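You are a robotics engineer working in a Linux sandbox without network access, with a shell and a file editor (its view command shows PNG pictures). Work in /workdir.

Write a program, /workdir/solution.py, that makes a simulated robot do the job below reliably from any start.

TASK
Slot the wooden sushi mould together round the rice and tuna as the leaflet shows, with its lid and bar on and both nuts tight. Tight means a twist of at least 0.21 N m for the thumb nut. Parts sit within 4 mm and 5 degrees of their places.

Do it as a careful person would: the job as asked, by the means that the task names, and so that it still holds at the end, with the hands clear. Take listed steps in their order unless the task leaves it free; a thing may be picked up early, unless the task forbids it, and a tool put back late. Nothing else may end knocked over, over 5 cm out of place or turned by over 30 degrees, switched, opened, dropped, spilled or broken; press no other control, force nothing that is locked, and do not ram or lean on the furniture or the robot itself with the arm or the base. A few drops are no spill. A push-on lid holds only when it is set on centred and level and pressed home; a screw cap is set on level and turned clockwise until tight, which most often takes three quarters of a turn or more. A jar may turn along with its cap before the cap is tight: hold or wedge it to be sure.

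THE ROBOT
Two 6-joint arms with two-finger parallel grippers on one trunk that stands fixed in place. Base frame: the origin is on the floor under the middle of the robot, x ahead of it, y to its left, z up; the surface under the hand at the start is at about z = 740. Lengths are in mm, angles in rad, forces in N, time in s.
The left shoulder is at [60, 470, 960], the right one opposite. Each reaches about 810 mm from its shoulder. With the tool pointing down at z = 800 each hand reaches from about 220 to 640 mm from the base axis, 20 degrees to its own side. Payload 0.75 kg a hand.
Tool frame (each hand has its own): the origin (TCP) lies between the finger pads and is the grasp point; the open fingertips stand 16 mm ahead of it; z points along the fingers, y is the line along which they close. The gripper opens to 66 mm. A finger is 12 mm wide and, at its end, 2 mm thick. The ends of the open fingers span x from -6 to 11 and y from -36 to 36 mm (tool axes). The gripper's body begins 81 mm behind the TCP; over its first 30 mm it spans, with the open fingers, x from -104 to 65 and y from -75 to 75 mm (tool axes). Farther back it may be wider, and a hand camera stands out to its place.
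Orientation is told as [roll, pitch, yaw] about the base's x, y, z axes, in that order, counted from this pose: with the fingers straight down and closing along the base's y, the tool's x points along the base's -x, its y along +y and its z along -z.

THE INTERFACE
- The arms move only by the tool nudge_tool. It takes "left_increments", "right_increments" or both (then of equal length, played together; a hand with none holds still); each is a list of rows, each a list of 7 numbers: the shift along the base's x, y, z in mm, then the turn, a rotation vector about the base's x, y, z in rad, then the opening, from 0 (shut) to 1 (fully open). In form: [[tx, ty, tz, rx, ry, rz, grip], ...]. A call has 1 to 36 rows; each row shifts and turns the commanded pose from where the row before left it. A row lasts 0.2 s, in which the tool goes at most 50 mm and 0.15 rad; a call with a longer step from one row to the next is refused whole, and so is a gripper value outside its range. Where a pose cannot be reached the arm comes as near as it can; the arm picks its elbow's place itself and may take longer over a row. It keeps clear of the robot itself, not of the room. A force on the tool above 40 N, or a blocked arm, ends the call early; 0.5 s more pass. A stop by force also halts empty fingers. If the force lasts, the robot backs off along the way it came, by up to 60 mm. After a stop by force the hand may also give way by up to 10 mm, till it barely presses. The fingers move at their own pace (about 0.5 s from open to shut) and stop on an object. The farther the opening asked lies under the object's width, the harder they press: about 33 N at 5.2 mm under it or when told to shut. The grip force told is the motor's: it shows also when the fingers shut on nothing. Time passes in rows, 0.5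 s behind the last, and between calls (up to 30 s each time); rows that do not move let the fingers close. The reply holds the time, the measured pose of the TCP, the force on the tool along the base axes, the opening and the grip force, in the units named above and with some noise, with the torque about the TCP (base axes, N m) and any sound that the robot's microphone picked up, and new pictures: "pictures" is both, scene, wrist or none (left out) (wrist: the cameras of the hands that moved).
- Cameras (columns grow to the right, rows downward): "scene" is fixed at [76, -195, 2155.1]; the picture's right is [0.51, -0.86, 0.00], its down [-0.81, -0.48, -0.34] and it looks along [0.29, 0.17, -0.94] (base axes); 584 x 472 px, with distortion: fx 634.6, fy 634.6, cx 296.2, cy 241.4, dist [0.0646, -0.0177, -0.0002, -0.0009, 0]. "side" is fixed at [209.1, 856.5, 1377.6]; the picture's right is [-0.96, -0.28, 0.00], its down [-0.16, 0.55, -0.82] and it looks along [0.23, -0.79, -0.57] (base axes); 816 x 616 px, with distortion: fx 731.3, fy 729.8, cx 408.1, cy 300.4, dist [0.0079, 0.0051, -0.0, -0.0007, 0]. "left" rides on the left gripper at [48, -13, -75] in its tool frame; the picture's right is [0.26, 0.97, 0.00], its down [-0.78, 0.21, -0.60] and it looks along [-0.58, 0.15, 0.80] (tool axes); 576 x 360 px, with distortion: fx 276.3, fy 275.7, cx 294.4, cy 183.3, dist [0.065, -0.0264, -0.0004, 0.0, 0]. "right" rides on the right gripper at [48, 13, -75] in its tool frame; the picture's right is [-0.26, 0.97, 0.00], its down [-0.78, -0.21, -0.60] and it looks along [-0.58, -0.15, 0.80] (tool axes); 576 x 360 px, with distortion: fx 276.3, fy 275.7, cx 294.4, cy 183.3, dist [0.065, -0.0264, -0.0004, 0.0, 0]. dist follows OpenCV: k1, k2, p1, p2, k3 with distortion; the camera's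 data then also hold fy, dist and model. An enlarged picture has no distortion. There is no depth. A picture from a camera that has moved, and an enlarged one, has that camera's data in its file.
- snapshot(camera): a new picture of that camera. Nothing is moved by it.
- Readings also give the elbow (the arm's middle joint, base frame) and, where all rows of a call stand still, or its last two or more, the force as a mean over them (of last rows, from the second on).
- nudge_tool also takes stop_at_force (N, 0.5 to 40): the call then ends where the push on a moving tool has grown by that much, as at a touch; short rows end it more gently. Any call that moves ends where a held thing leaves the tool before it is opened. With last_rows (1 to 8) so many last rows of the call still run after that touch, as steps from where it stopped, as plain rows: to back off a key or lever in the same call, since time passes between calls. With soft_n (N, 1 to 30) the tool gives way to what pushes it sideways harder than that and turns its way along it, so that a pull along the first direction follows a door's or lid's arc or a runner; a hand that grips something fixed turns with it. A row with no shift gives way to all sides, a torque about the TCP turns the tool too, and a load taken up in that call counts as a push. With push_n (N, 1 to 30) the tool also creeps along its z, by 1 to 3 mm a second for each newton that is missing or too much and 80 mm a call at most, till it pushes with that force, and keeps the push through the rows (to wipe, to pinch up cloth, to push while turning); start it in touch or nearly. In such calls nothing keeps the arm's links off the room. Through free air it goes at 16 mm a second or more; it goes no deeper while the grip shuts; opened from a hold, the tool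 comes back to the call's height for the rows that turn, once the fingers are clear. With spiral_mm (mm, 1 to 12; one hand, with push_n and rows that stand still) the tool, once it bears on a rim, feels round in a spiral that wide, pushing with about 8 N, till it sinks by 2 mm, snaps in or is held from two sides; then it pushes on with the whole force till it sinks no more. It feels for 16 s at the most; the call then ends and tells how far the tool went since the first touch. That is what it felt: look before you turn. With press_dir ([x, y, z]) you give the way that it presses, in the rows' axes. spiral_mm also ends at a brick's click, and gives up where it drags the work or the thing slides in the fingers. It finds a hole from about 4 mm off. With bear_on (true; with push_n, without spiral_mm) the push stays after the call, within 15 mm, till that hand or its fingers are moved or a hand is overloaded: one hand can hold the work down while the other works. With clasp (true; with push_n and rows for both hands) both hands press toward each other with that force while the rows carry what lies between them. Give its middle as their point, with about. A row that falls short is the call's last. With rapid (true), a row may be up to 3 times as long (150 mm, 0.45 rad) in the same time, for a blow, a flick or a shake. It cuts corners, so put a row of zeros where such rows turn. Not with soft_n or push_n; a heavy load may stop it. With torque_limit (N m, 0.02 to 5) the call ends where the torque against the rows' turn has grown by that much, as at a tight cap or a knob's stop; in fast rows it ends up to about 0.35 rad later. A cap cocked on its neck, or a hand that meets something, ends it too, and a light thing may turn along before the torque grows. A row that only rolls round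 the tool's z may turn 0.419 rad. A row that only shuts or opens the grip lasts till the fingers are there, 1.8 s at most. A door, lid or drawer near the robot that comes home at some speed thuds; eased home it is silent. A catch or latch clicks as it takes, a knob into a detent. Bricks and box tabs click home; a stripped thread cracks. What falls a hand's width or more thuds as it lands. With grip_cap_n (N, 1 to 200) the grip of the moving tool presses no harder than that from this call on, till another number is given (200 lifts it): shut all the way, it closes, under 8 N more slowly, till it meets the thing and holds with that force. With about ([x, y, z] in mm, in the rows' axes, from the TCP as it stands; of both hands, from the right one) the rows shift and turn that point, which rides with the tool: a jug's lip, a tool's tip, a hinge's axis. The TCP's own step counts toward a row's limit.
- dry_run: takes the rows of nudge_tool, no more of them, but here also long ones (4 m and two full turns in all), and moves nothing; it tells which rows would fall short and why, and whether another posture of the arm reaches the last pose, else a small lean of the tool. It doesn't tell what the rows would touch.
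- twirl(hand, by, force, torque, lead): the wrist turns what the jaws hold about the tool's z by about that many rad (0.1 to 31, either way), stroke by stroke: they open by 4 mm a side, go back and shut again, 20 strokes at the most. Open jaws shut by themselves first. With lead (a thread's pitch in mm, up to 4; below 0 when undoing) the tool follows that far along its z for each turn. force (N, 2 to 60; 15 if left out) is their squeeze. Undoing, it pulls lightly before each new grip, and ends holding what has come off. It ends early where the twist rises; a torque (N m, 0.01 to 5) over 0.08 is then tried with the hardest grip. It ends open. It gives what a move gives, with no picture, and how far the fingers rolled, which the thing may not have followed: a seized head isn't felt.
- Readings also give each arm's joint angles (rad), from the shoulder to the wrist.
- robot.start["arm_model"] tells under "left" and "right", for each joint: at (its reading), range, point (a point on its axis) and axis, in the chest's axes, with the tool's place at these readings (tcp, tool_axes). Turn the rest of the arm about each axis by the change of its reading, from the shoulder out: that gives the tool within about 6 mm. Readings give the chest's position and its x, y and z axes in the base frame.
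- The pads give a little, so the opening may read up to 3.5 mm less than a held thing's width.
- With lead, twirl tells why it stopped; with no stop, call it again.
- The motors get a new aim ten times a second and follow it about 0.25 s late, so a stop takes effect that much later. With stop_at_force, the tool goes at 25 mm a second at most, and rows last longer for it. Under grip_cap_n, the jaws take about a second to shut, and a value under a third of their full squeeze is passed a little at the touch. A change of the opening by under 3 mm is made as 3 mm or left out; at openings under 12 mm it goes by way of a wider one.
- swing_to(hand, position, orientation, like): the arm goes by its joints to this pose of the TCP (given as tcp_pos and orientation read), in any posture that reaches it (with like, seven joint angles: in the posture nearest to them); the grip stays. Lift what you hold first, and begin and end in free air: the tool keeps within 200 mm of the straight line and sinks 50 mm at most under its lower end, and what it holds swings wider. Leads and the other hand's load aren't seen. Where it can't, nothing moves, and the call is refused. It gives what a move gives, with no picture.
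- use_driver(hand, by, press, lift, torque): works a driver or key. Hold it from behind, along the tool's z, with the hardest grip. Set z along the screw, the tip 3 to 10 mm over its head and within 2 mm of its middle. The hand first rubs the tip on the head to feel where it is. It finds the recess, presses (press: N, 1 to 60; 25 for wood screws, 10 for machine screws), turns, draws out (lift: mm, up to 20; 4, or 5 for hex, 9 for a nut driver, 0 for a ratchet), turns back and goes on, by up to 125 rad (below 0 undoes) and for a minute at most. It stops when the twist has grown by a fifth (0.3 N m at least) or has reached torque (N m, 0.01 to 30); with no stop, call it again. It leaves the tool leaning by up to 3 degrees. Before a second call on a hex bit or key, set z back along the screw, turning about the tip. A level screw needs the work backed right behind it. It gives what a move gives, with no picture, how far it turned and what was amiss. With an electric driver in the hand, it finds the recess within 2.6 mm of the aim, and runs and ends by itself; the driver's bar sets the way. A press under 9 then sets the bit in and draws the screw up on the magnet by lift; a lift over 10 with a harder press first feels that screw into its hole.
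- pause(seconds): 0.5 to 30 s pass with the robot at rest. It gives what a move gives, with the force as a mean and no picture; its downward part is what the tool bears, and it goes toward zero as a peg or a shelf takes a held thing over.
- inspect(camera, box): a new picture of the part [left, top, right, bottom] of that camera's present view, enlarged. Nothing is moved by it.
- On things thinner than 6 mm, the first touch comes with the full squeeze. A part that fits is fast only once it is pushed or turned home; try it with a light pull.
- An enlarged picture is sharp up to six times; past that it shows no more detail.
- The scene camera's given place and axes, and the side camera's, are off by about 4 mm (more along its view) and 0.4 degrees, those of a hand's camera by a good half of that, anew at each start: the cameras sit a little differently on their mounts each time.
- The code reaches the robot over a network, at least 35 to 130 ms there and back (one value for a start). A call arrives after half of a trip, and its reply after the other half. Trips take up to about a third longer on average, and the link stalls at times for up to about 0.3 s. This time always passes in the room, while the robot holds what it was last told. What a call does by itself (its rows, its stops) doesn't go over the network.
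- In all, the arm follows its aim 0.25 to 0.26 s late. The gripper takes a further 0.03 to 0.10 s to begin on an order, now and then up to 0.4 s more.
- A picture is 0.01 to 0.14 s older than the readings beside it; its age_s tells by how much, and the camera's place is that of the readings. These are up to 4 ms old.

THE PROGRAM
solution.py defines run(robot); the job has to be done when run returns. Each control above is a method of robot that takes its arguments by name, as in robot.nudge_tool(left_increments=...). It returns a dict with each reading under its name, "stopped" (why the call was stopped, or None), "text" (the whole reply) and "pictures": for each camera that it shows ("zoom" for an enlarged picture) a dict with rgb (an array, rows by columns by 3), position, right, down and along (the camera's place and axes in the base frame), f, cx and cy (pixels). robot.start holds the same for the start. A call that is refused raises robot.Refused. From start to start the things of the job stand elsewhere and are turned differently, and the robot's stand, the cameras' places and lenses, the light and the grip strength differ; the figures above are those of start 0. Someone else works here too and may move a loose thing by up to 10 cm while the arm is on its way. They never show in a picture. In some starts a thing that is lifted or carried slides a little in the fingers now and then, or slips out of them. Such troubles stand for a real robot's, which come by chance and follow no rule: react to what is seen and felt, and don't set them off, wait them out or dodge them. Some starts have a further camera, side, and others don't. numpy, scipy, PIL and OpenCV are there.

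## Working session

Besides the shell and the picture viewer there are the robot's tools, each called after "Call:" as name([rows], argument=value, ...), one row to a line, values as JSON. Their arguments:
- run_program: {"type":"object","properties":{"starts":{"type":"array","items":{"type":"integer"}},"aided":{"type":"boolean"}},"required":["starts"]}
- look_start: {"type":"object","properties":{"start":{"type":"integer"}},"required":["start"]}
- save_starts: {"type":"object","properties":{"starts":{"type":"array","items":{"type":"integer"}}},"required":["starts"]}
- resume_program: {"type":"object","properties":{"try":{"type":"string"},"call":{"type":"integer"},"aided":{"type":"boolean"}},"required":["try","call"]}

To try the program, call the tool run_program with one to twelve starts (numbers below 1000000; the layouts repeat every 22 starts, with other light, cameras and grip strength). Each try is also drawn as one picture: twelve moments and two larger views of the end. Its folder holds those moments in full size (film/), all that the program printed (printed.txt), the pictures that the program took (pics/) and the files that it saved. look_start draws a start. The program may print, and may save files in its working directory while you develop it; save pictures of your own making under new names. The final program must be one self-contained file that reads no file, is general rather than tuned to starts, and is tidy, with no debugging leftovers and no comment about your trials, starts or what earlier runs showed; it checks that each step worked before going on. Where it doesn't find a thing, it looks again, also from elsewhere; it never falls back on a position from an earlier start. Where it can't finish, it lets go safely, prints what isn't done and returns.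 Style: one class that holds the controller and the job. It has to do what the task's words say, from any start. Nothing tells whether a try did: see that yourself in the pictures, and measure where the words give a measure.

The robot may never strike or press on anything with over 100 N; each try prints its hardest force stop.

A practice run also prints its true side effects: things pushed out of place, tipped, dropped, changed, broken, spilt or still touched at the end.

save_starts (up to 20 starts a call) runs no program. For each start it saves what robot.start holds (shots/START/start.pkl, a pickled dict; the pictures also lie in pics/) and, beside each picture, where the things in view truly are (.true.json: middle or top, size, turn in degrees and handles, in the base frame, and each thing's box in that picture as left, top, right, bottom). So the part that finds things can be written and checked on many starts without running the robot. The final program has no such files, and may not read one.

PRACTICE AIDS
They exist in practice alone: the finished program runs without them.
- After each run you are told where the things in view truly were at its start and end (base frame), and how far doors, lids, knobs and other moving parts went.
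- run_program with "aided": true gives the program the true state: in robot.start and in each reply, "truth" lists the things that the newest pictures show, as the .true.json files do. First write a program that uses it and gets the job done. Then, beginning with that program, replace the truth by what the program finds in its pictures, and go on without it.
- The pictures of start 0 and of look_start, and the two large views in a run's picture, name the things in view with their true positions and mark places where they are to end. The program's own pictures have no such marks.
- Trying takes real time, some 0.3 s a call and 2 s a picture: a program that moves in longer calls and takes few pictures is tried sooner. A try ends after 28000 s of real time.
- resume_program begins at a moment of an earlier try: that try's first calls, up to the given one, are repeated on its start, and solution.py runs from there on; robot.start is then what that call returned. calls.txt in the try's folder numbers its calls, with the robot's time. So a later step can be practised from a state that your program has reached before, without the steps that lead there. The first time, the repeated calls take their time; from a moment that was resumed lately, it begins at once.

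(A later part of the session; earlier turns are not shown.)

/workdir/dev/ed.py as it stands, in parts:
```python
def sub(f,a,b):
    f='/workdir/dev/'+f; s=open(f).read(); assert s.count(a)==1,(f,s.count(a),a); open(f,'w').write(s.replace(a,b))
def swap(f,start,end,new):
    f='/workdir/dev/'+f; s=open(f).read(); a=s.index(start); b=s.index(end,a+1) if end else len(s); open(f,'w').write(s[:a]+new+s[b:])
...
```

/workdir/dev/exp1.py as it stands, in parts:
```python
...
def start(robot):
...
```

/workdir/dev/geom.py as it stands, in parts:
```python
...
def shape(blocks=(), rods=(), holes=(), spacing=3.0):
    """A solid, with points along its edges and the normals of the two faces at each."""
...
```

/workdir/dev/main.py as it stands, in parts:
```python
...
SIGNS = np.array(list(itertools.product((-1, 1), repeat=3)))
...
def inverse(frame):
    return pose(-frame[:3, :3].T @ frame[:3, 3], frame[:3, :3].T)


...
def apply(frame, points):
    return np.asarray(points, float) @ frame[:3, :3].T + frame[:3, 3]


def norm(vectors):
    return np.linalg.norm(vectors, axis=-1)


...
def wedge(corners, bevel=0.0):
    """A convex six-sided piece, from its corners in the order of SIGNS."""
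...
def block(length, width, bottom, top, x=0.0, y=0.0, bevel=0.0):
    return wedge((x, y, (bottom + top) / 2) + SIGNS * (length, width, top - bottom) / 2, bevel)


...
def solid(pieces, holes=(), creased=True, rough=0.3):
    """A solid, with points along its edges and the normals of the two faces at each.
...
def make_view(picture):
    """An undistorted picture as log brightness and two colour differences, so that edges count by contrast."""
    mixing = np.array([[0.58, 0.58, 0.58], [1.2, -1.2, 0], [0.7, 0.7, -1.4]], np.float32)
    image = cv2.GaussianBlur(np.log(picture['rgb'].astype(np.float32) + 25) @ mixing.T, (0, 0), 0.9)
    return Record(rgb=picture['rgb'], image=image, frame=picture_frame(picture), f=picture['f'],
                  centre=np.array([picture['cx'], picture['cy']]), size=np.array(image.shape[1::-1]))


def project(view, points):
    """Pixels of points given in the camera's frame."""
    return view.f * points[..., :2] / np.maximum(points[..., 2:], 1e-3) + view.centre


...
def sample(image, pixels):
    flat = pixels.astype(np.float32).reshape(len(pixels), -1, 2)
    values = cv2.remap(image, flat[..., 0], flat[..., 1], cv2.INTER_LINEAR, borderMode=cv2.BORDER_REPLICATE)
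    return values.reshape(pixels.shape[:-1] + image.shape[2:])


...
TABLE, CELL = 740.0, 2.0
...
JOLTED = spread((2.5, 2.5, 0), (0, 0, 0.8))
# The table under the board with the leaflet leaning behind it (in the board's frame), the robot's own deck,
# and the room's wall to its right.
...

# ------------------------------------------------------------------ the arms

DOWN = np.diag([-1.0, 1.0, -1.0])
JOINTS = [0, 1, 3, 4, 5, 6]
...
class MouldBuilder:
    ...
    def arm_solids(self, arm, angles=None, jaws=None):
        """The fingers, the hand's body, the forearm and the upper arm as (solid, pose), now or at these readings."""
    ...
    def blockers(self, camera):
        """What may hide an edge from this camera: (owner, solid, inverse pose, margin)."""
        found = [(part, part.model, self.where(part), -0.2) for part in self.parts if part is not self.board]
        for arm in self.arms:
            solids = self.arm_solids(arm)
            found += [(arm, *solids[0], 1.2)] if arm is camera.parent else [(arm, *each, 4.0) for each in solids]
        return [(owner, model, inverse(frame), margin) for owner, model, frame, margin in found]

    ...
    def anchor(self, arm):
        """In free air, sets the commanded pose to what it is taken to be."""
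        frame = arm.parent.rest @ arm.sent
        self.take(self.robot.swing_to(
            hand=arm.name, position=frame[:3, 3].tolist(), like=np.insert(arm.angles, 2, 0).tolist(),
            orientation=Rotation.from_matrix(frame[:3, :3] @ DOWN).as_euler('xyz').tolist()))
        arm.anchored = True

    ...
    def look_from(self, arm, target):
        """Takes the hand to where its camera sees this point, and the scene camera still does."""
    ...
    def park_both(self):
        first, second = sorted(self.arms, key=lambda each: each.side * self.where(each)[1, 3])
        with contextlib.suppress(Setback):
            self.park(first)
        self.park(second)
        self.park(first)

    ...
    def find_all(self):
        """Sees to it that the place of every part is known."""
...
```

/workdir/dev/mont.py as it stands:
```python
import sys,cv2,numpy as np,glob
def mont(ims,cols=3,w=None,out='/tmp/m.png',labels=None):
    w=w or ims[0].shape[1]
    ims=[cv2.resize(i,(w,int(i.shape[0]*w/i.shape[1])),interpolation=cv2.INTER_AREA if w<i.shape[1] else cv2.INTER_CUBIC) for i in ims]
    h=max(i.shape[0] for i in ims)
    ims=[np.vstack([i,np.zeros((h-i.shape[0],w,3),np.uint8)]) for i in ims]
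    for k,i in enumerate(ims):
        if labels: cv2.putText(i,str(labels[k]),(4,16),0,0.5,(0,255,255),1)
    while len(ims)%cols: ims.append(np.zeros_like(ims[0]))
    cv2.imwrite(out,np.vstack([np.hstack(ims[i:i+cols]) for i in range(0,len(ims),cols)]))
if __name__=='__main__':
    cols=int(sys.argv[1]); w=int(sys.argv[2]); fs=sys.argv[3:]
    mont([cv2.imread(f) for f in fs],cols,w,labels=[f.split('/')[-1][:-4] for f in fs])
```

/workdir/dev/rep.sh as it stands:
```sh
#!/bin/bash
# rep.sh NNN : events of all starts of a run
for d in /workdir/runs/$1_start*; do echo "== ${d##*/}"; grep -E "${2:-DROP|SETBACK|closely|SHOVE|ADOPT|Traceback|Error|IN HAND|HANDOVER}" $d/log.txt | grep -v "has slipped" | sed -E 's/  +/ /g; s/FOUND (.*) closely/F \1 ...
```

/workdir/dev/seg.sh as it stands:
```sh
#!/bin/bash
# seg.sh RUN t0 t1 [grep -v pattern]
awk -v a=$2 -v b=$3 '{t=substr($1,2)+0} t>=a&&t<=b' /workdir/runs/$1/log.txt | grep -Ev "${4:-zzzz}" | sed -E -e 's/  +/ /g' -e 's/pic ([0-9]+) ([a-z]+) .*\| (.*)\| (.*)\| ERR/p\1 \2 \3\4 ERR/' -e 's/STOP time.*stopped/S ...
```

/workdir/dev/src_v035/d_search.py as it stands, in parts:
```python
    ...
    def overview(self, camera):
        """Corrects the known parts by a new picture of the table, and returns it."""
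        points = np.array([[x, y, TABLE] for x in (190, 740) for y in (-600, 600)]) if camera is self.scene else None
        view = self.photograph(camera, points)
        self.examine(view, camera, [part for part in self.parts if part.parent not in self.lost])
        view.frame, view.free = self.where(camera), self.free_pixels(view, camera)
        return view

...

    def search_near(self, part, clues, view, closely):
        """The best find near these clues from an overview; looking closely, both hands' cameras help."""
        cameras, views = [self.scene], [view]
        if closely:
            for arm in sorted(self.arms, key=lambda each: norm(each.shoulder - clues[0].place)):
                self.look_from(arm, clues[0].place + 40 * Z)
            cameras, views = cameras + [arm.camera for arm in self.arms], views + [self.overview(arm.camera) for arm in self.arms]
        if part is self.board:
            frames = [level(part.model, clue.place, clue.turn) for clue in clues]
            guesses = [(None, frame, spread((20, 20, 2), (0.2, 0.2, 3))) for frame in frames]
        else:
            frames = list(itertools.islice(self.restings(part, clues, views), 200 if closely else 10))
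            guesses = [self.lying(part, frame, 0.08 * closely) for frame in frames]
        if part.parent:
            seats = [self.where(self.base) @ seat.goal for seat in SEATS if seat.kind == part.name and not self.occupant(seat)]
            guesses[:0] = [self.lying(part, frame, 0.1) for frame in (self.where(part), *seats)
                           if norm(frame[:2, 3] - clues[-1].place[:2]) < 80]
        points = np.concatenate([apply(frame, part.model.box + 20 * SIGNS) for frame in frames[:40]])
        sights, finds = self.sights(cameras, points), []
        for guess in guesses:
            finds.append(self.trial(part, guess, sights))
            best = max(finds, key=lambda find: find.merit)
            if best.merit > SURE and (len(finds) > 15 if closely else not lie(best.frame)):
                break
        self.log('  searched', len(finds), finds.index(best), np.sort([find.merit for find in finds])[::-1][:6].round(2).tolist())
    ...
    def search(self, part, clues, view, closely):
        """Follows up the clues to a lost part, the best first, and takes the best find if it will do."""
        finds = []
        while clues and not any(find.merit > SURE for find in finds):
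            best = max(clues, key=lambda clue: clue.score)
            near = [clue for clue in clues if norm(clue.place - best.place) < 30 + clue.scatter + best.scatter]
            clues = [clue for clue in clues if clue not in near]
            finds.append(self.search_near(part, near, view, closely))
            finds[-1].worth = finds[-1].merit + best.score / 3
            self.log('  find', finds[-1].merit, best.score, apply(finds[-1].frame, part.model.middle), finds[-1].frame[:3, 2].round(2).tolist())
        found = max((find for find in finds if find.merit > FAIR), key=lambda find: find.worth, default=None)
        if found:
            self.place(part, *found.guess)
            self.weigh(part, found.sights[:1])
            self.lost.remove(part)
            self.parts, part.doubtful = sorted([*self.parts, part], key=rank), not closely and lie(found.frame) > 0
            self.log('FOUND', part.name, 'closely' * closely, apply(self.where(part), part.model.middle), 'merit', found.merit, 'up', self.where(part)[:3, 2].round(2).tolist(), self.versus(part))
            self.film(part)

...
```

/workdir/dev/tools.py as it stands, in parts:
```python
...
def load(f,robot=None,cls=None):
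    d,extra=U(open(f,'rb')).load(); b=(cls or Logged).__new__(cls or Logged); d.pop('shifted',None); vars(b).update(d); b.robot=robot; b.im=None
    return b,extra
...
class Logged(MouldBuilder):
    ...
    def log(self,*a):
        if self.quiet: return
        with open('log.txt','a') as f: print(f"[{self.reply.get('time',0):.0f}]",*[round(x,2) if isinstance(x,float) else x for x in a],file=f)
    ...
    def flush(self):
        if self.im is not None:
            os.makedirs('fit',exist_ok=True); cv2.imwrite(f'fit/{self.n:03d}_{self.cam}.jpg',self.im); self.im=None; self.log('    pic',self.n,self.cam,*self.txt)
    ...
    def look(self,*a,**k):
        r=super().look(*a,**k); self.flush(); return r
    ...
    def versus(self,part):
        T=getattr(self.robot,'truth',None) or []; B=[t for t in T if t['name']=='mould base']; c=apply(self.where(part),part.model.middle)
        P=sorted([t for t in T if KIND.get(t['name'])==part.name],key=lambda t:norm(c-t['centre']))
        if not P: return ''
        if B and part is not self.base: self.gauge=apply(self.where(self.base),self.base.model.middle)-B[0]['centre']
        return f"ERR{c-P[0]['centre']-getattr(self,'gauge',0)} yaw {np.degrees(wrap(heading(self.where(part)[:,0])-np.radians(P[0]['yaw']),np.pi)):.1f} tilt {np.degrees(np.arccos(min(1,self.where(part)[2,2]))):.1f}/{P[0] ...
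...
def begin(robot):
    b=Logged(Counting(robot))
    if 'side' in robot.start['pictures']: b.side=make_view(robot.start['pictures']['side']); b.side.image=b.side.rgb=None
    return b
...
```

View /tmp/m.png

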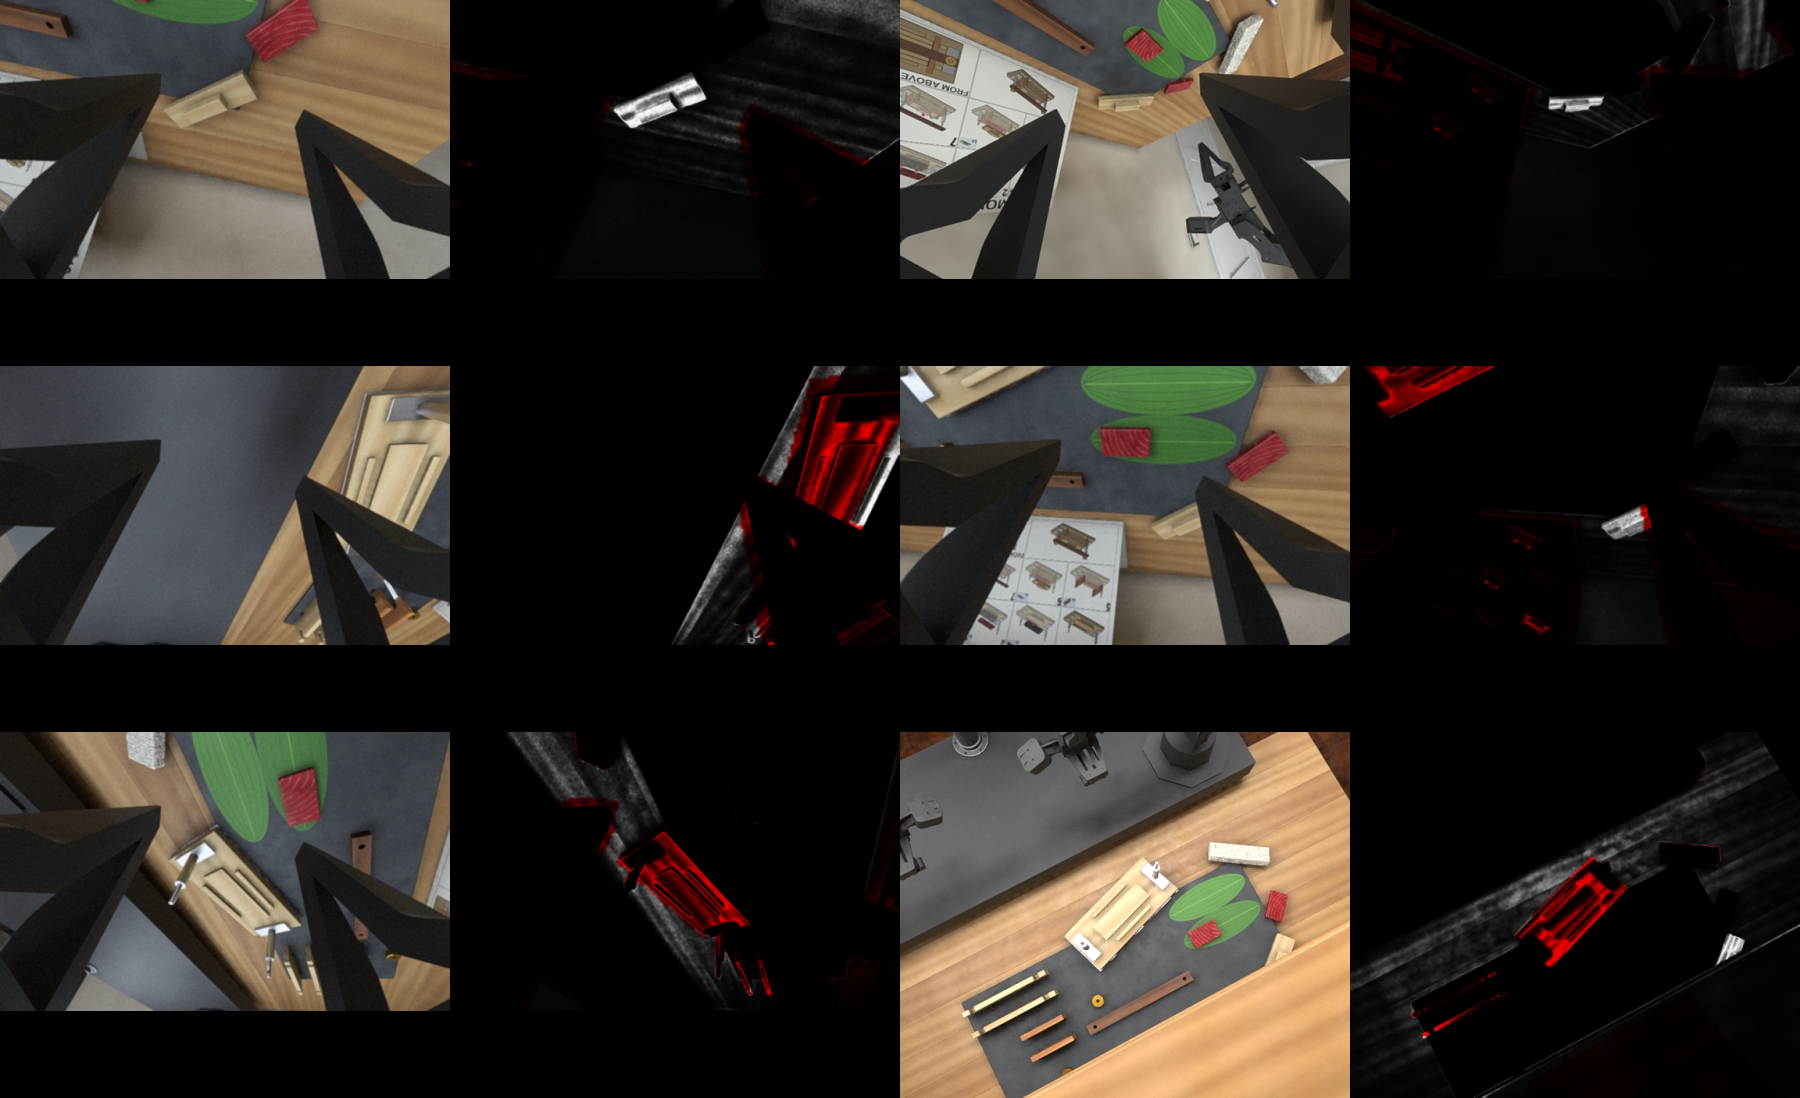

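```bash
cd /workdir; cat > dev/t.py <<'EOF'
from tools import *
import glob,json
S=sorted(int(d.split('/')[-1]) for d in glob.glob('/workdir/shots/*'))
rows=[]
for s in S:
    st=pickle.load(open(f'/workdir/shots/{s}/start.pkl','rb')); p=st['pictures']['scene']
    rows.append((s,p))
rows.sort(key=lambda r:-r[1]['position'][0])
G=np.stack(np.meshgrid(np.arange(560,1000,2.),np.arange(-500,560,4.)),-1)
ims=[];L=[]
for s,p in rows[:20]:
    v=make_view(p); pts=apply(inverse(v.frame),np.dstack([G,np.full(G.shape[:2],TABLE)]))
    im=sample(v.rgb.astype(np.float32),project(v,pts))[:,:,::-1].astype(np.uint8).copy()
    for x in (600,700,800,900): im[::4,(x-560)//2]=(255,0,0)
    ims.append(im); L.append(f"{s} {p['position'][0]:.0f} {p['position'][2]:.0f}")
mont(ims,7,260,labels=L)
EOF
python dev/t.py
```

```text
(no output)
```

View /tmp/m.png

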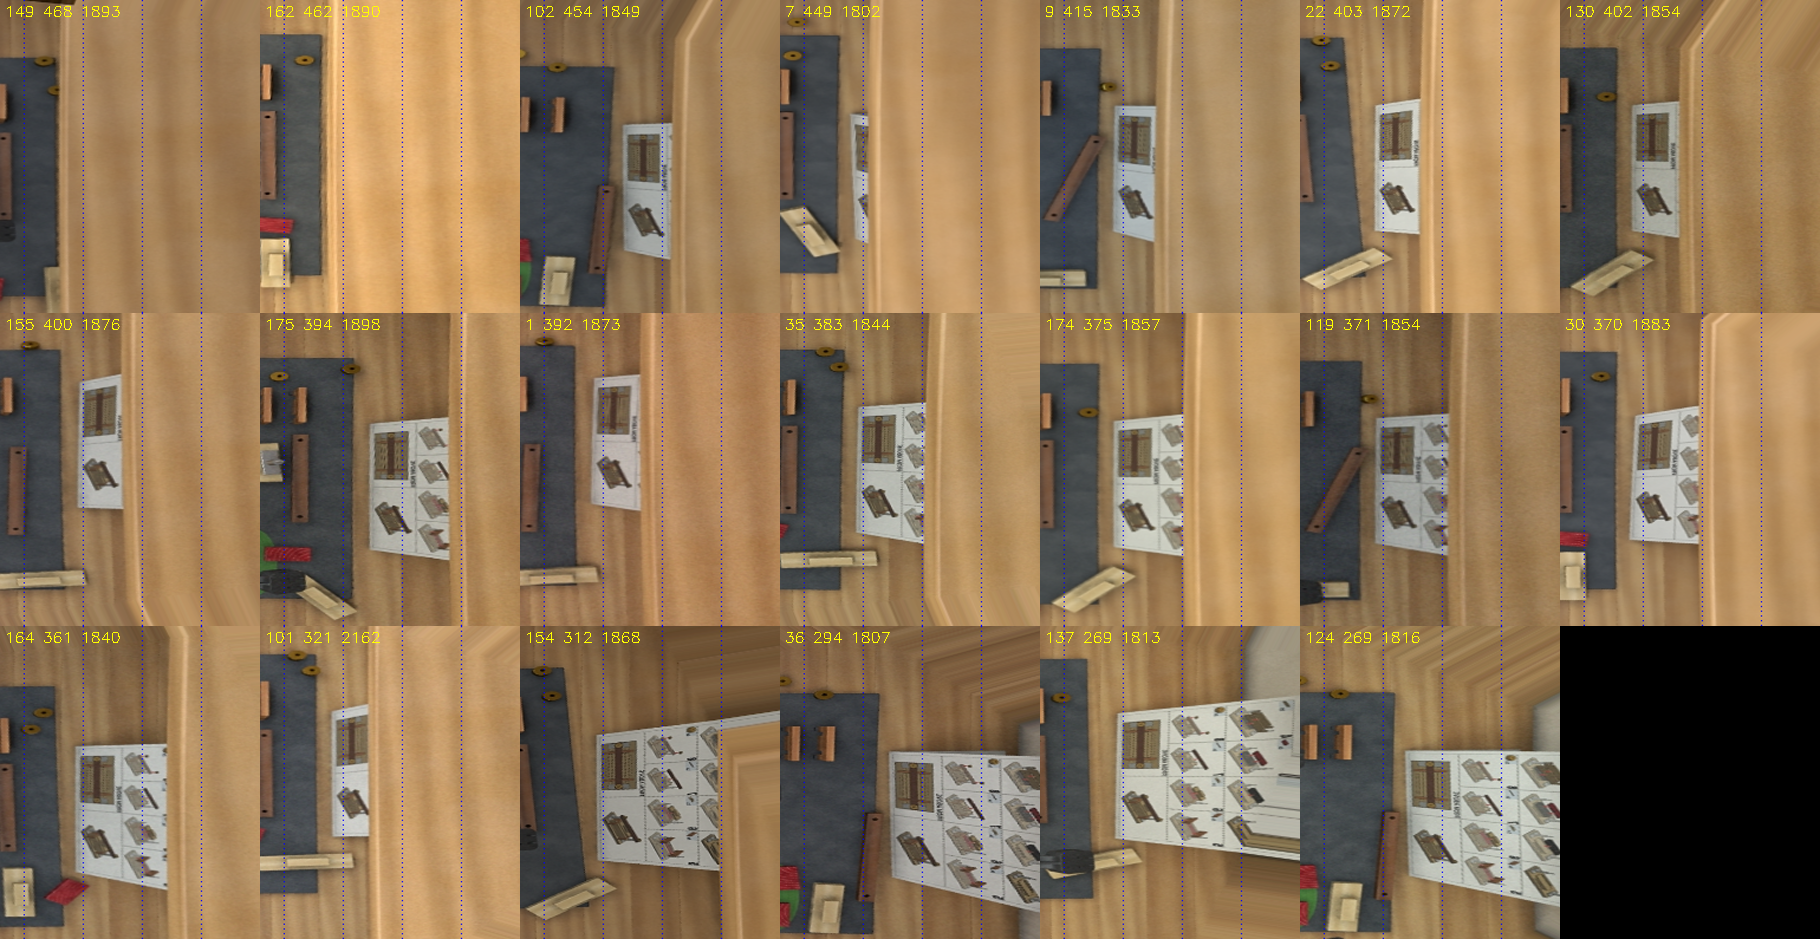

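```bash
cd /workdir/dev; cat > e.py <<'EOF'
from ed import *
S='src/d_search.py'
swap(C,"# The table under the board with","\n\n# ------------------------------------------------------------------ the arms",'''# The table under the board, with the leaflet leaning behind it (in the board's frame).
DESK = solid([block(1600, 1000, -40, 0),
              wedge(np.array([[230 * x, 400 if y > 0 else 270 + 100 * z, 135 + 135 * z] for x, y, z in SIGNS], float))])
# The robot's own deck, the room's wall to its right, and the shelf over the back of the table.
DECK = solid([block(500, 1200, 600, 825, x=-65)])
ROOM = solid([block(1200, 100, 700, 1400, x=300, y=-705)])
SHELF = solid([block(400, 1400, 1380, 1411, x=745)])
''')
sub(D,"""        for arm in self.arms:
            solids = self.arm_solids(arm)
""","""        found += [(camera, SHELF, np.eye(4), 0)] * (camera is self.scene)
        for arm in self.arms:
            solids = self.arm_solids(arm)
""")
swap(S,"    def search_near(","        if part is self.board:",'''    def search_near(self, part, clues, view, closely):
        """The best find near these clues from an overview; looking closely, both hands' cameras help."""
        cameras, views, place = [self.scene], [view], clues[0].place
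        if closely:
            for arm in sorted(self.arms, key=lambda each: norm(each.shoulder - place)):
                self.look_from(arm, place + 40 * Z)
            cameras += [arm.camera for arm in self.arms]
            views += [self.overview(arm.camera) for arm in self.arms]
            clues = clues + [clue for each in views[1:] for clue in self.clues(each, part)[:2] if norm(clue.place - place) < 100]
''')
sub(S,"if norm(frame[:2, 3] - clues[-1].place[:2]) < 80]","if min(norm(frame[:2, 3] - clue.place[:2]) for clue in clues) < 80]")
sub(S,"""            finds.append(self.search_near(part, near, view, closely))
""","""            finds.append(self.search_near(part, near, view, closely))
""")
EOF
python e.py && python build.py; grep -n "sights" src/d_search.py | cut -c1-150
```

```text
83:    def weigh(self, part, sights):
86:        for camera, view in sights:
99:    def trial(self, part, guess, sights):
103:        merit = self.weigh(part, sights)
105:        found = Record(merit=merit, guess=(part.parent, frame, steps @ self.doubt @ steps.T), frame=self.where(part), sights=sights)
109:    def sights(self, cameras, points):
132:        sights, finds = self.sights(cameras, points), []
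134:            finds.append(self.trial(part, guess, sights))
140:            twins = [self.trial(part, self.lying(part, frame, 0.04 * closely), sights) for frame in self.twins(part, best.frame)]
169:            self.weigh(part, found.sights[:1])
175:    def displaced(self, part, sights, merit):
178:        finds = [self.trial(part, self.lying(part, frame @ pose(X * part.model.size[0] * share)), sights)
```

```bash
cd /workdir/dev; cat > e.py <<'EOF'
from ed import *
S='src/d_search.py'
sub(S,"""            finds[-1].worth = finds[-1].merit + best.score / 3
""","""            finds[-1].worth = finds[-1].merit + best.score / 3
            if closely:
                self.park_both()
""")
EOF
python e.py && python build.py; cd ..; bash dev/rep.sh 036 "SETBACK|closely|SHOVE|ADOPT|STOP|IN HAND|HANDOVER" 150 | grep -v -A100 "xxxx" | awk '/== 036_start42/{skip=1;next} /^==/{skip=0} !skip'
```

```text
== 036_start40
[1189] STOP stopped in row 3 (right hand): the torque grew by the amount asked; the commanded pose is now the measured one [] [65.9, 28.5] []
[1527] STOP stopped in row 3 (left hand): the torque grew by the amount asked; the commanded pose is now the measured one [] [28.5, 65.6] []
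== 036_start41
[1236] STOP stopped in row 4 (right hand): the torque grew by the amount asked; the commanded pose is now the measured one [] [66.0, 28.6] []
[1599] STOP stopped in row 4 (left hand): the torque grew by the amount asked; the commanded pose is now the measured one [] [28.6, 65.8] []
== 036_start43
[224] SB the fingers have missed the rice
[259] F rice [361.9 347.8 756.1] m 0.77 up [-0.1, 0.0, 1.0] ERR[1.8 1.1 0.1] yaw 0.0 tilt 5.7/6
[996] SB the fingers do not get round the bar
[1033] F bar [616.1 61.3 755.1] m 0.78 up [-0.0, 0.0, 1.0] ERR[0.7 -0. 0.3] yaw 0.1 tilt 0.3/0
[1512] STOP stopped in row 4 (right hand): the torque grew by the amount asked; the commanded pose is now the measured one [] [65.9, 28.4] []
[1895] STOP stopped in row 3 (left hand): the torque grew by the amount asked; the commanded pose is now the measured one [] [28.4, 65.9] []
== 036_start44
[1168] STOP stopped in row 5 (right hand): the torque grew by the amount asked; the commanded pose is now the measured one [] [65.8, 28.6] []
[1506] STOP stopped in row 5 (left hand): the torque grew by the amount asked; the commanded pose is now the measured one [] [28.6, 66.0] []
== 036_start45
[1162] STOP stopped in row 4 (right hand): the torque grew by the amount asked; the commanded pose is now the measured one [] [65.5, 28.6] []
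[1510] STOP stopped in row 3 (left hand): the torque grew by the amount asked; the commanded pose is now the measured one [] [28.4, 66.1] []
== 036_start46
[87] F nut [330.5 -194.7 755.5] m 0.64 up [-0.99, -0.12, -0.02] ERR[-0.8 -0.4 1.4] yaw -0.5 tilt 91.2/90
[425] SB the fingers have missed the tuna
[455] F tuna [515.6 432.9 745.9] m 0.64 up [0.02, -0.02, 1.0] ERR[4.3 -0.7 0.9] yaw -0.2 tilt 1.4/0
[489] SHOVE tuna left [528.7 402.1 767.8] [0. 0. -1.] [-13.4 32.3 0. ] [0.1 -0.1 5.5]
[553] F tuna [510.2 448.4 745.7] m 0.59 up [0.01, -0.01, 1.0] ERR[4.7 0.7 0.7] yaw -0.3 tilt 0.8/0
[1188] HANDOVER [0. 0. 19.7] 0.0 [[0. 0.7 -0.7]
[1548] STOP stopped in row 3 (right hand): the torque grew by the amount asked; the commanded pose is now the measured one [] [65.7, 28.5] []
[1913] STOP stopped in row 4 (left hand): the torque grew by the amount asked; the commanded pose is now the measured one [] [28.5, 66.0] []
== 036_start47
[191] SB the rice is not where it was
[227] F rice [291.1 495.7 757.4] m 0.8 up [-0.06, 0.0, 1.0] ERR[0.7 1.5 1.7] yaw -0.1 tilt 3.6/4
[1278] STOP stopped in row 15 (right hand): the held thing left the tool; the commanded pose is now the measured one [] [65.9, 0.0] []
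[1661] STOP stopped in row 3 (left hand): the torque grew by the amount asked; the commanded pose is now the measured one [] [28.8, 65.9] []
== 036_start48
[885] STOP stopped in row 5 (right hand): the held thing left the tool; the commanded pose is now the measured one [] [66.0, 0.0] [('bar', array([404.
[914] F bar [405. -336.1 748. ] m 0.72 up [-0.01, -0.0, 1.0] ERR[1.1 -0.7 1.2] yaw 0.1 tilt 0.4/0
[972] STOP stopped in row 4 (right hand): the held thing left the tool; the commanded pose is now the measured one [] [66.0, 0.0] [('bar', array([411.
[1001] F bar [410.7 -332.1 747.9] m 0.74 up [-0.01, -0.0, 1.0] ERR[0.8 -0.7 1. ] yaw -0.1 tilt 0.4/0
[1437] STOP stopped in row 3 (right hand): the torque grew by the amount asked; the commanded pose is now the measured one [] [66.0, 28.8] []
[1795] STOP stopped in row 3 (left hand): the torque grew by the amount asked; the commanded pose is now the measured one [] [28.5, 65.5] []
== 036_start49
[446] SB the fingers do not get round the tuna
[474] F tuna [483.9 237.1 755.8] m 0.62 up [0.01, -0.02, 1.0] ERR[-0.3 0.9 2.3] yaw 1.0 tilt 1.5/0
[1401] STOP stopped in row 3 (right hand): the torque grew by the amount asked; the commanded pose is now the measured one [] [65.7, 28.8] []
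[1757] STOP stopped in row 4 (left hand): the torque grew by the amount asked; the commanded pose is now the measured one [] [28.6, 65.9] []
== 036_start50
[478] SHOVE tuna left [697.3 391.4 758.7] [0.3 -0. -1. ] [-55. 0. 0.] [1.6 0.1 5.3]
[544] F tuna [633.4 391.5 754. ] m 0.59 up [0.02, -0.0, 1.0] ERR[-1.2 1. 1.2] yaw 0.6 tilt 1.1/0
[1518] STOP stopped in row 17 (right hand): the held thing left the tool; the commanded pose is now the measured one [] [66.0, 0.0] []
[1898] STOP stopped in row 5 (left hand): the torque grew by the amount asked; the commanded pose is now the measured one [] [28.5, 66.0] []
== 036_start51
[522] STOP stopped in row 7 (right hand): the held thing left the tool; the commanded pose is now the measured one [] [66.1, 0.0] [('end wall', array(
[553] F end wall [512. -214.9 775.5] m 0.71 up [-0.01, 0.0, 1.0] ERR[0.4 0.5 2.2] yaw 0.6 tilt 0.5/0
[917] STOP stopped in row 7 (left hand): the held thing left the tool; the commanded pose is now the measured one [] [0.0, 65.8] [('bar', array([569.5
[952] F bar [570.6 21. 756. ] m 0.8 up [-0.0, 0.0, 1.0] ERR[0. 1. 1.3] yaw -0.2 tilt 0.2/0
[1381] STOP stopped in row 3 (right hand): the torque grew by the amount asked; the commanded pose is now the measured one [] [66.1, 29.4] []
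[1504] STOP stopped in row 7 (left hand): the held thing left the tool; the commanded pose is now the measured one [] [0.0, 66.1] [('nut', array([275.
[1532] F nut [275.4 -3. 858.2] m 0.68 up [-0.01, 0.01, 1.0] ERR[0. -0.8 1.5] yaw -78.7 tilt 0.5/0
[1824] STOP stopped in row 3 (left hand): the torque grew by the amount asked; the commanded pose is now the measured one [] [28.6, 66.1] []
```

```bash
cd /workdir; for s in 47 50; do grep -E "STROKE|twist|TIGHT|left the tool" runs/036_start$s/log.txt | sed -E 's/  +/ /g' | cut -c1-120 | head -32; done; bash dev/seg.sh 036_start43 195 226 zzz 170; bash dev/seg.sh 036_start43 945 997 "travel" 170
```

```text
[1087] STROKE 0 0 2.69 28.8 0.0 [1.5, 0.8, 4.3]
[1113] STROKE 1 0 2.7 28.4 0.02 [1.2, 0.6, 2.2]
[1142] STROKE 2 0 2.7 28.4 0.04 [0.3, 1.8, -0.1]
[1168] STROKE 3 0 2.69 28.8 0.02 [-0.1, -0.4, 0.5]
[1197] STROKE 4 0 2.68 29.2 0.13 [3.0, 3.9, 3.1]
[1223] STROKE 5 0 2.69 28.8 0.07 [0.4, 1.6, 0.1]
[1256] STROKE 6 0 2.68 28.4 0.08 [1.6, 1.5, 1.4]
[1278] STOP stopped in row 15 (right hand): the held thing left the tool; the commanded pose is now the measured one [] 
[1278] STROKE 7 3 -0.85 0.0 0.03 [1.6, 2.8, 0.7]
[1300] twist [0.09] -2.09
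[1301] twist [0.13] -2.09
[1302] twist [0.26] -2.09
[1304] twist [0.3] -2.08
[1305] twist [0.31] -2.07
[1308] twist [0.39, 0.36, 0.34] -2.05
[1313] TIGHT True [-126.1 -0.1 110.5]
[1452] STROKE 0 0 -2.68 29.2 0.03 [2.0, -4.0, 6.6]
[1483] STROKE 1 0 -2.69 29.2 0.04 [2.6, -5.5, 3.7]
[1514] STROKE 2 0 -2.69 28.4 0.07 [0.5, -1.2, 3.0]
[1546] STROKE 3 0 -2.69 29.2 0.11 [1.9, -3.2, 1.2]
[1577] STROKE 4 0 -2.68 29.2 0.09 [0.1, 0.9, 5.8]
[1607] STROKE 5 0 -2.69 28.4 0.02 [2.1, -1.1, -0.2]
[1643] STROKE 6 0 -2.67 28.4 0.19 [-0.4, -1.0, 1.8]
[1661] STROKE 7 3 2.48 28.8 0.35 [0.2, 0.8, -0.9]
[1681] twist [0.02] 2.08
[1682] twist [0.15] 2.08
[1684] twist [0.17] 2.07
[1685] twist [0.18] 2.05
[1686] twist [0.06] 2.03
[1688] twist [0.13] 2.02
[1689] twist [0.14] 2.01
[1690] twist [0.24] 2.0
[1323] STROKE 0 0 2.69 28.3 0.08 [0.7, 1.1, 0.3]
[1353] STROKE 1 0 2.7 28.5 0.03 [2.3, 4.5, 2.1]
[1379] STROKE 2 0 2.69 28.6 0.1 [1.7, 0.0, 3.1]
[1407] STROKE 3 0 2.7 28.5 0.01 [0.5, 1.0, -1.2]
[1436] STROKE 4 0 2.7 29.1 0.0 [2.5, 2.4, 2.7]
[1469] STROKE 5 0 2.69 29.2 0.07 [1.5, 2.5, -0.4]
[1495] STROKE 6 0 2.7 28.5 0.02 [2.9, 2.6, 4.1]
[1518] STOP stopped in row 17 (right hand): the held thing left the tool; the commanded pose is now the measured one [] 
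[1518] STROKE 7 3 -0.57 0.0 0.06 [0.2, 0.4, 1.0]
[1543] twist [0.05] -2.09
[1544] twist [0.11] -2.09
[1546] twist [0.23] -2.08
[1547] twist [0.21] -2.07
[1548] twist [0.23] -2.06
[1552] twist [0.34, 0.31, 0.29] -2.05
[1554] twist [0.33, 0.31] -2.03
[1557] twist [0.37, 0.36, 0.33] -2.02
[1562] TIGHT True [-126.1 -0.1 110.7]
[1692] STROKE 0 0 -2.69 28.9 0.05 [-3.6, 5.6, 3.2]
[1728] STROKE 1 0 -2.7 28.5 0.04 [-1.6, 4.3, 0.7]
[1754] STROKE 2 0 -2.7 28.5 0.01 [0.7, 0.3, -0.4]
[1790] STROKE 3 0 -2.69 29.2 0.03 [-3.6, 6.0, 0.3]
[1817] STROKE 4 0 -2.7 29.2 0.01 [1.9, -3.1, 7.7]
[1847] STROKE 5 0 -2.69 28.5 0.06 [-1.0, 1.9, -0.8]
[1876] STROKE 6 0 -2.7 28.5 0.08 [3.4, -4.1, 2.0]
[1898] STROKE 7 3 2.24 28.5 0.13 [-0.1, -0.6, 1.4]
[1918] twist [0.1] 2.1
[1919] twist [0.23] 2.1
[1920] twist [0.27] 2.09
[1922] twist [0.25] 2.08
[1923] twist [0.31] 2.06
[1924] twist [0.29] 2.05
[198] travel right [ 464.2 -238.2 983.2] room 26 try 1 
[202] pic 37 scene boa77/226 bas69/921 lon74/104 lon77/22 |
[202] pic 38 left boa79/50 bas62/632 lon69/17 lon65/37 |
[202] pic 39 right boa89/50 bas63/636 lon73/87 lon66/55 |
[202] ready? -12.19 [ 86.6 -228.6 -0.2] [ -0.1 0.2 179.5]
[202] ready? -12.19 [ 86.6 -228.6 -0.2] [ -0.1 0.2 179.5]
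[202] ready? -12.19 [ 86.6 -228.6 -0.2] [ -0.1 0.2 179.5]
[202] MARK ready call 113
[202] PLAN rice left cost 1.2 direct [-3.6 0. 25.5] pitch -0.15 roll 0 lie 0 gap 62
[204] travel left [370.9 355.3 859.8] room 26 try 1 
[210] displaced? 0.63 [(0.59, -67), (0.61, -49), (0.62, -38), (0.61, -1)]
[210] p40 left ric58/76 ric60/76  ERR[1.7 1.6 2.6] yaw -0.0 tilt 30.1/6
[216] p41 left ric69/89 ric70/89  ERR[1.7 1.6 2.7] yaw -0.1 tilt 29.9/6
[220] displaced? 0.67 [(0.69, -62), (0.64, -46), (0.65, -32), (0.7, -19), (0.65, 0)]
[220] p42 left ric67/94 ric60/94  ERR[1.8 1.6 2.4] yaw -0.1 tilt 30.0/6
[220] close_in [ 1. -0.4 0.8]
[224] SETBACK the fingers have missed the rice
[224] MARK setback0 call 123
[955] p202 right bas65/719 bas65/719  ERR[-0. 0. -0.] yaw -0.3 tilt 0.1/0
[955] p203 left lid64/112 lid60/112  ERR[-0.3 0.8 0.6] yaw -0.3 tilt 0.3/1
[955] p204 right lid74/104 lid73/104  ERR[-0.3 0.7 0.7] yaw -0.3 tilt 0.2/1
[955] hold [True, True] 23.0 [ 3.4 -0.3 -34.5 -0.5 -26.3 0.1]
[959] p205 left lid60/114 lid57/114  ERR[-0.2 0.2 0.1] yaw 0.2 tilt 0.2/1
[959] p206 right lid75/141 lid77/141  ERR[-0.3 0.1 -0.1] yaw 0.2 tilt 0.1/1
[959] hold [True, True] 23.0 [ 3.4 -0.3 -34.6 -0.4 -26.3 0.1]
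[959] align 0 [1.2 1.7 0.5] [1.3 1.5 0.1]
[963] p207 left lid57/112 lid56/112  ERR[-0.6 0.7 0. ] yaw -0.2 tilt 0.2/1
[963] p208 right lid76/141 lid76/141  ERR[ 0.4 0.7 -0.1] yaw -0.2 tilt 0.2/1
[963] hold [True, True] 23.0 [ 3.4 -0.3 -34.8 -0.5 -26.3 0. ]
[963] align 1 [0.5 0.8 1.1] [0.4 0.8 1. ]
[965] lower 7 [-0.6 0.6 0.7] [0.7 0.6 1. ] [0.2, -0.7, 3.2]
[966] lower 4 [-0.4 0.9 -0.2] [0.5 1.4 0.3] [-1.4, 1.9, 2.2]
[967] lower 0 [-0.7 0.4 0.5] [0.8 0.5 0.7] [0.0, -1.4, 4.0]
[967] p209 right bas67/673 bas68/673  ERR[-0.1 0.3 -0. ] yaw -0.4 tilt 0.1/0
[967] p210 left lid61/113 lid57/113  ERR[-0.4 0. 0.3] yaw -0.4 tilt 0.2/1
[967] p211 right lid66/94 lid66/94  ERR[-0.3 0.3 0.1] yaw -0.5 tilt 0.2/1
[967] hold [True, True] 23.0 [ 3.4 -0.4 -34.9 -0.4 -26.8 -0. ]
[967] down [-0.7 0.3 0.1] [0.8 0.4 0.6] bottom 0
[967] excess -80.01
[967] excess -80.01
[967] excess -80.01
[974] p212 right lid67/121 lid68/121  ERR[-0.3 0.4 0.1] yaw -0.6 tilt 0.5/0
[974] p213 left lid54/118 lid53/118  ERR[-0.3 0.3 0.1] yaw -0.5 tilt 0.4/0
[974] RELEASED lid True [ 0.7 -0.2 0.1 0.3 0.3 -0.1]
[974] sits lid [0.9 0.5 0.7]
[974] FINISH lid True [0.9 0.5 0.7]
[974] MARK seat7 call 530
[974] spot [480.6 160.9 747.4] 1.69
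[974] PLAN bar left cost 16.9 aside [-72. 0. 19.5] pitch 0.6 roll -0.2 lie 0 gap 42
[983] p214 left bar77/128 bar79/128  ERR[ 0.8 0.1 -0. ] yaw 0.1 tilt 0.4/0
[989] p215 left bar84/142 bar84/142  ERR[ 0.8 0.1 -0. ] yaw 0.1 tilt 0.4/0
[993] p216 left bar81/121 bar83/121  ERR[ 0.8 0.1 -0. ] yaw 0.1 tilt 0.4/0
[993] close_in [2.9 0.1 2.4]
[996] p217 left bar84/129 bar85/129  ERR[ 0.8 0.1 -0. ] yaw 0.1 tilt 0.4/0
[996] close_in [ 4.4 -2.7 9.1]
[996] SETBACK the fingers do not get round the bar
[996] MARK setback1 call 541
```

```bash
cd /workdir; python - <<'EOF'
import sys; sys.path.insert(0,'/workdir/dev')
from tools import *
import glob
b,e=load(sorted(glob.glob('/workdir/runs/036_start47/look/*.pkl'))[-1])
print(b.reply.keys()); print([t for t in b.reply.get('truth',[]) if 'nut' in t['name']])
EOF
cat > dev/exp8.py <<'EOF'
from tools import *
def run(robot):
    b=begin(robot)
    try:
        for arm in b.arms: b.anchor(arm)
        b.find_all()
        b.park_both(); b.look(b.scene)
        for p in b.parts: b.log('FINAL',p.name,b.versus(p))
        print('lost',[p.name for p in b.lost])
    except Exception: b.log(traceback.format_exc()); print(traceback.format_exc()[-200:])
    b.flush()
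EOF
cat > solution.py <<'EOF'
import sys; sys.path.insert(0,'/workdir/dev')
from exp8 import run
EOF
```

```text
dict_keys(['stopped', 'text', 'time', 'left_tcp_pos', 'left_orientation', 'left_contact_force', 'left_mean force', 'left_moment', 'left_finger_gap', 'left_gripper_force', 'left_joint angles', 'left_elbow', 'right_tcp_pos', 'right_orientation', 'right_contact_force', 'right_mean force', 'right_moment', 'right_finger_gap', 'right_gripper_force', 'right_joint angles', 'right_elbow', "left joints allow a turn about the tool's z of", 'chest position', 'chest axes', 'truth'])
[{'name': 'thumb nut', 'centre': [272.0, -142.0, 858.0], 'size': [30.0, 30.0, 16.0], 'yaw': 143.0, 'tilt': 0, 'foot_top_z': [850.0, 866.0]}, {'name': 'thumb nut', 'centre': [272.0, 110.0, 858.0], 'size': [30.0, 30.0, 16.0], 'yaw': 98.0, 'tilt': 0, 'foot_top_z': [850.0, 866.0]}]
```

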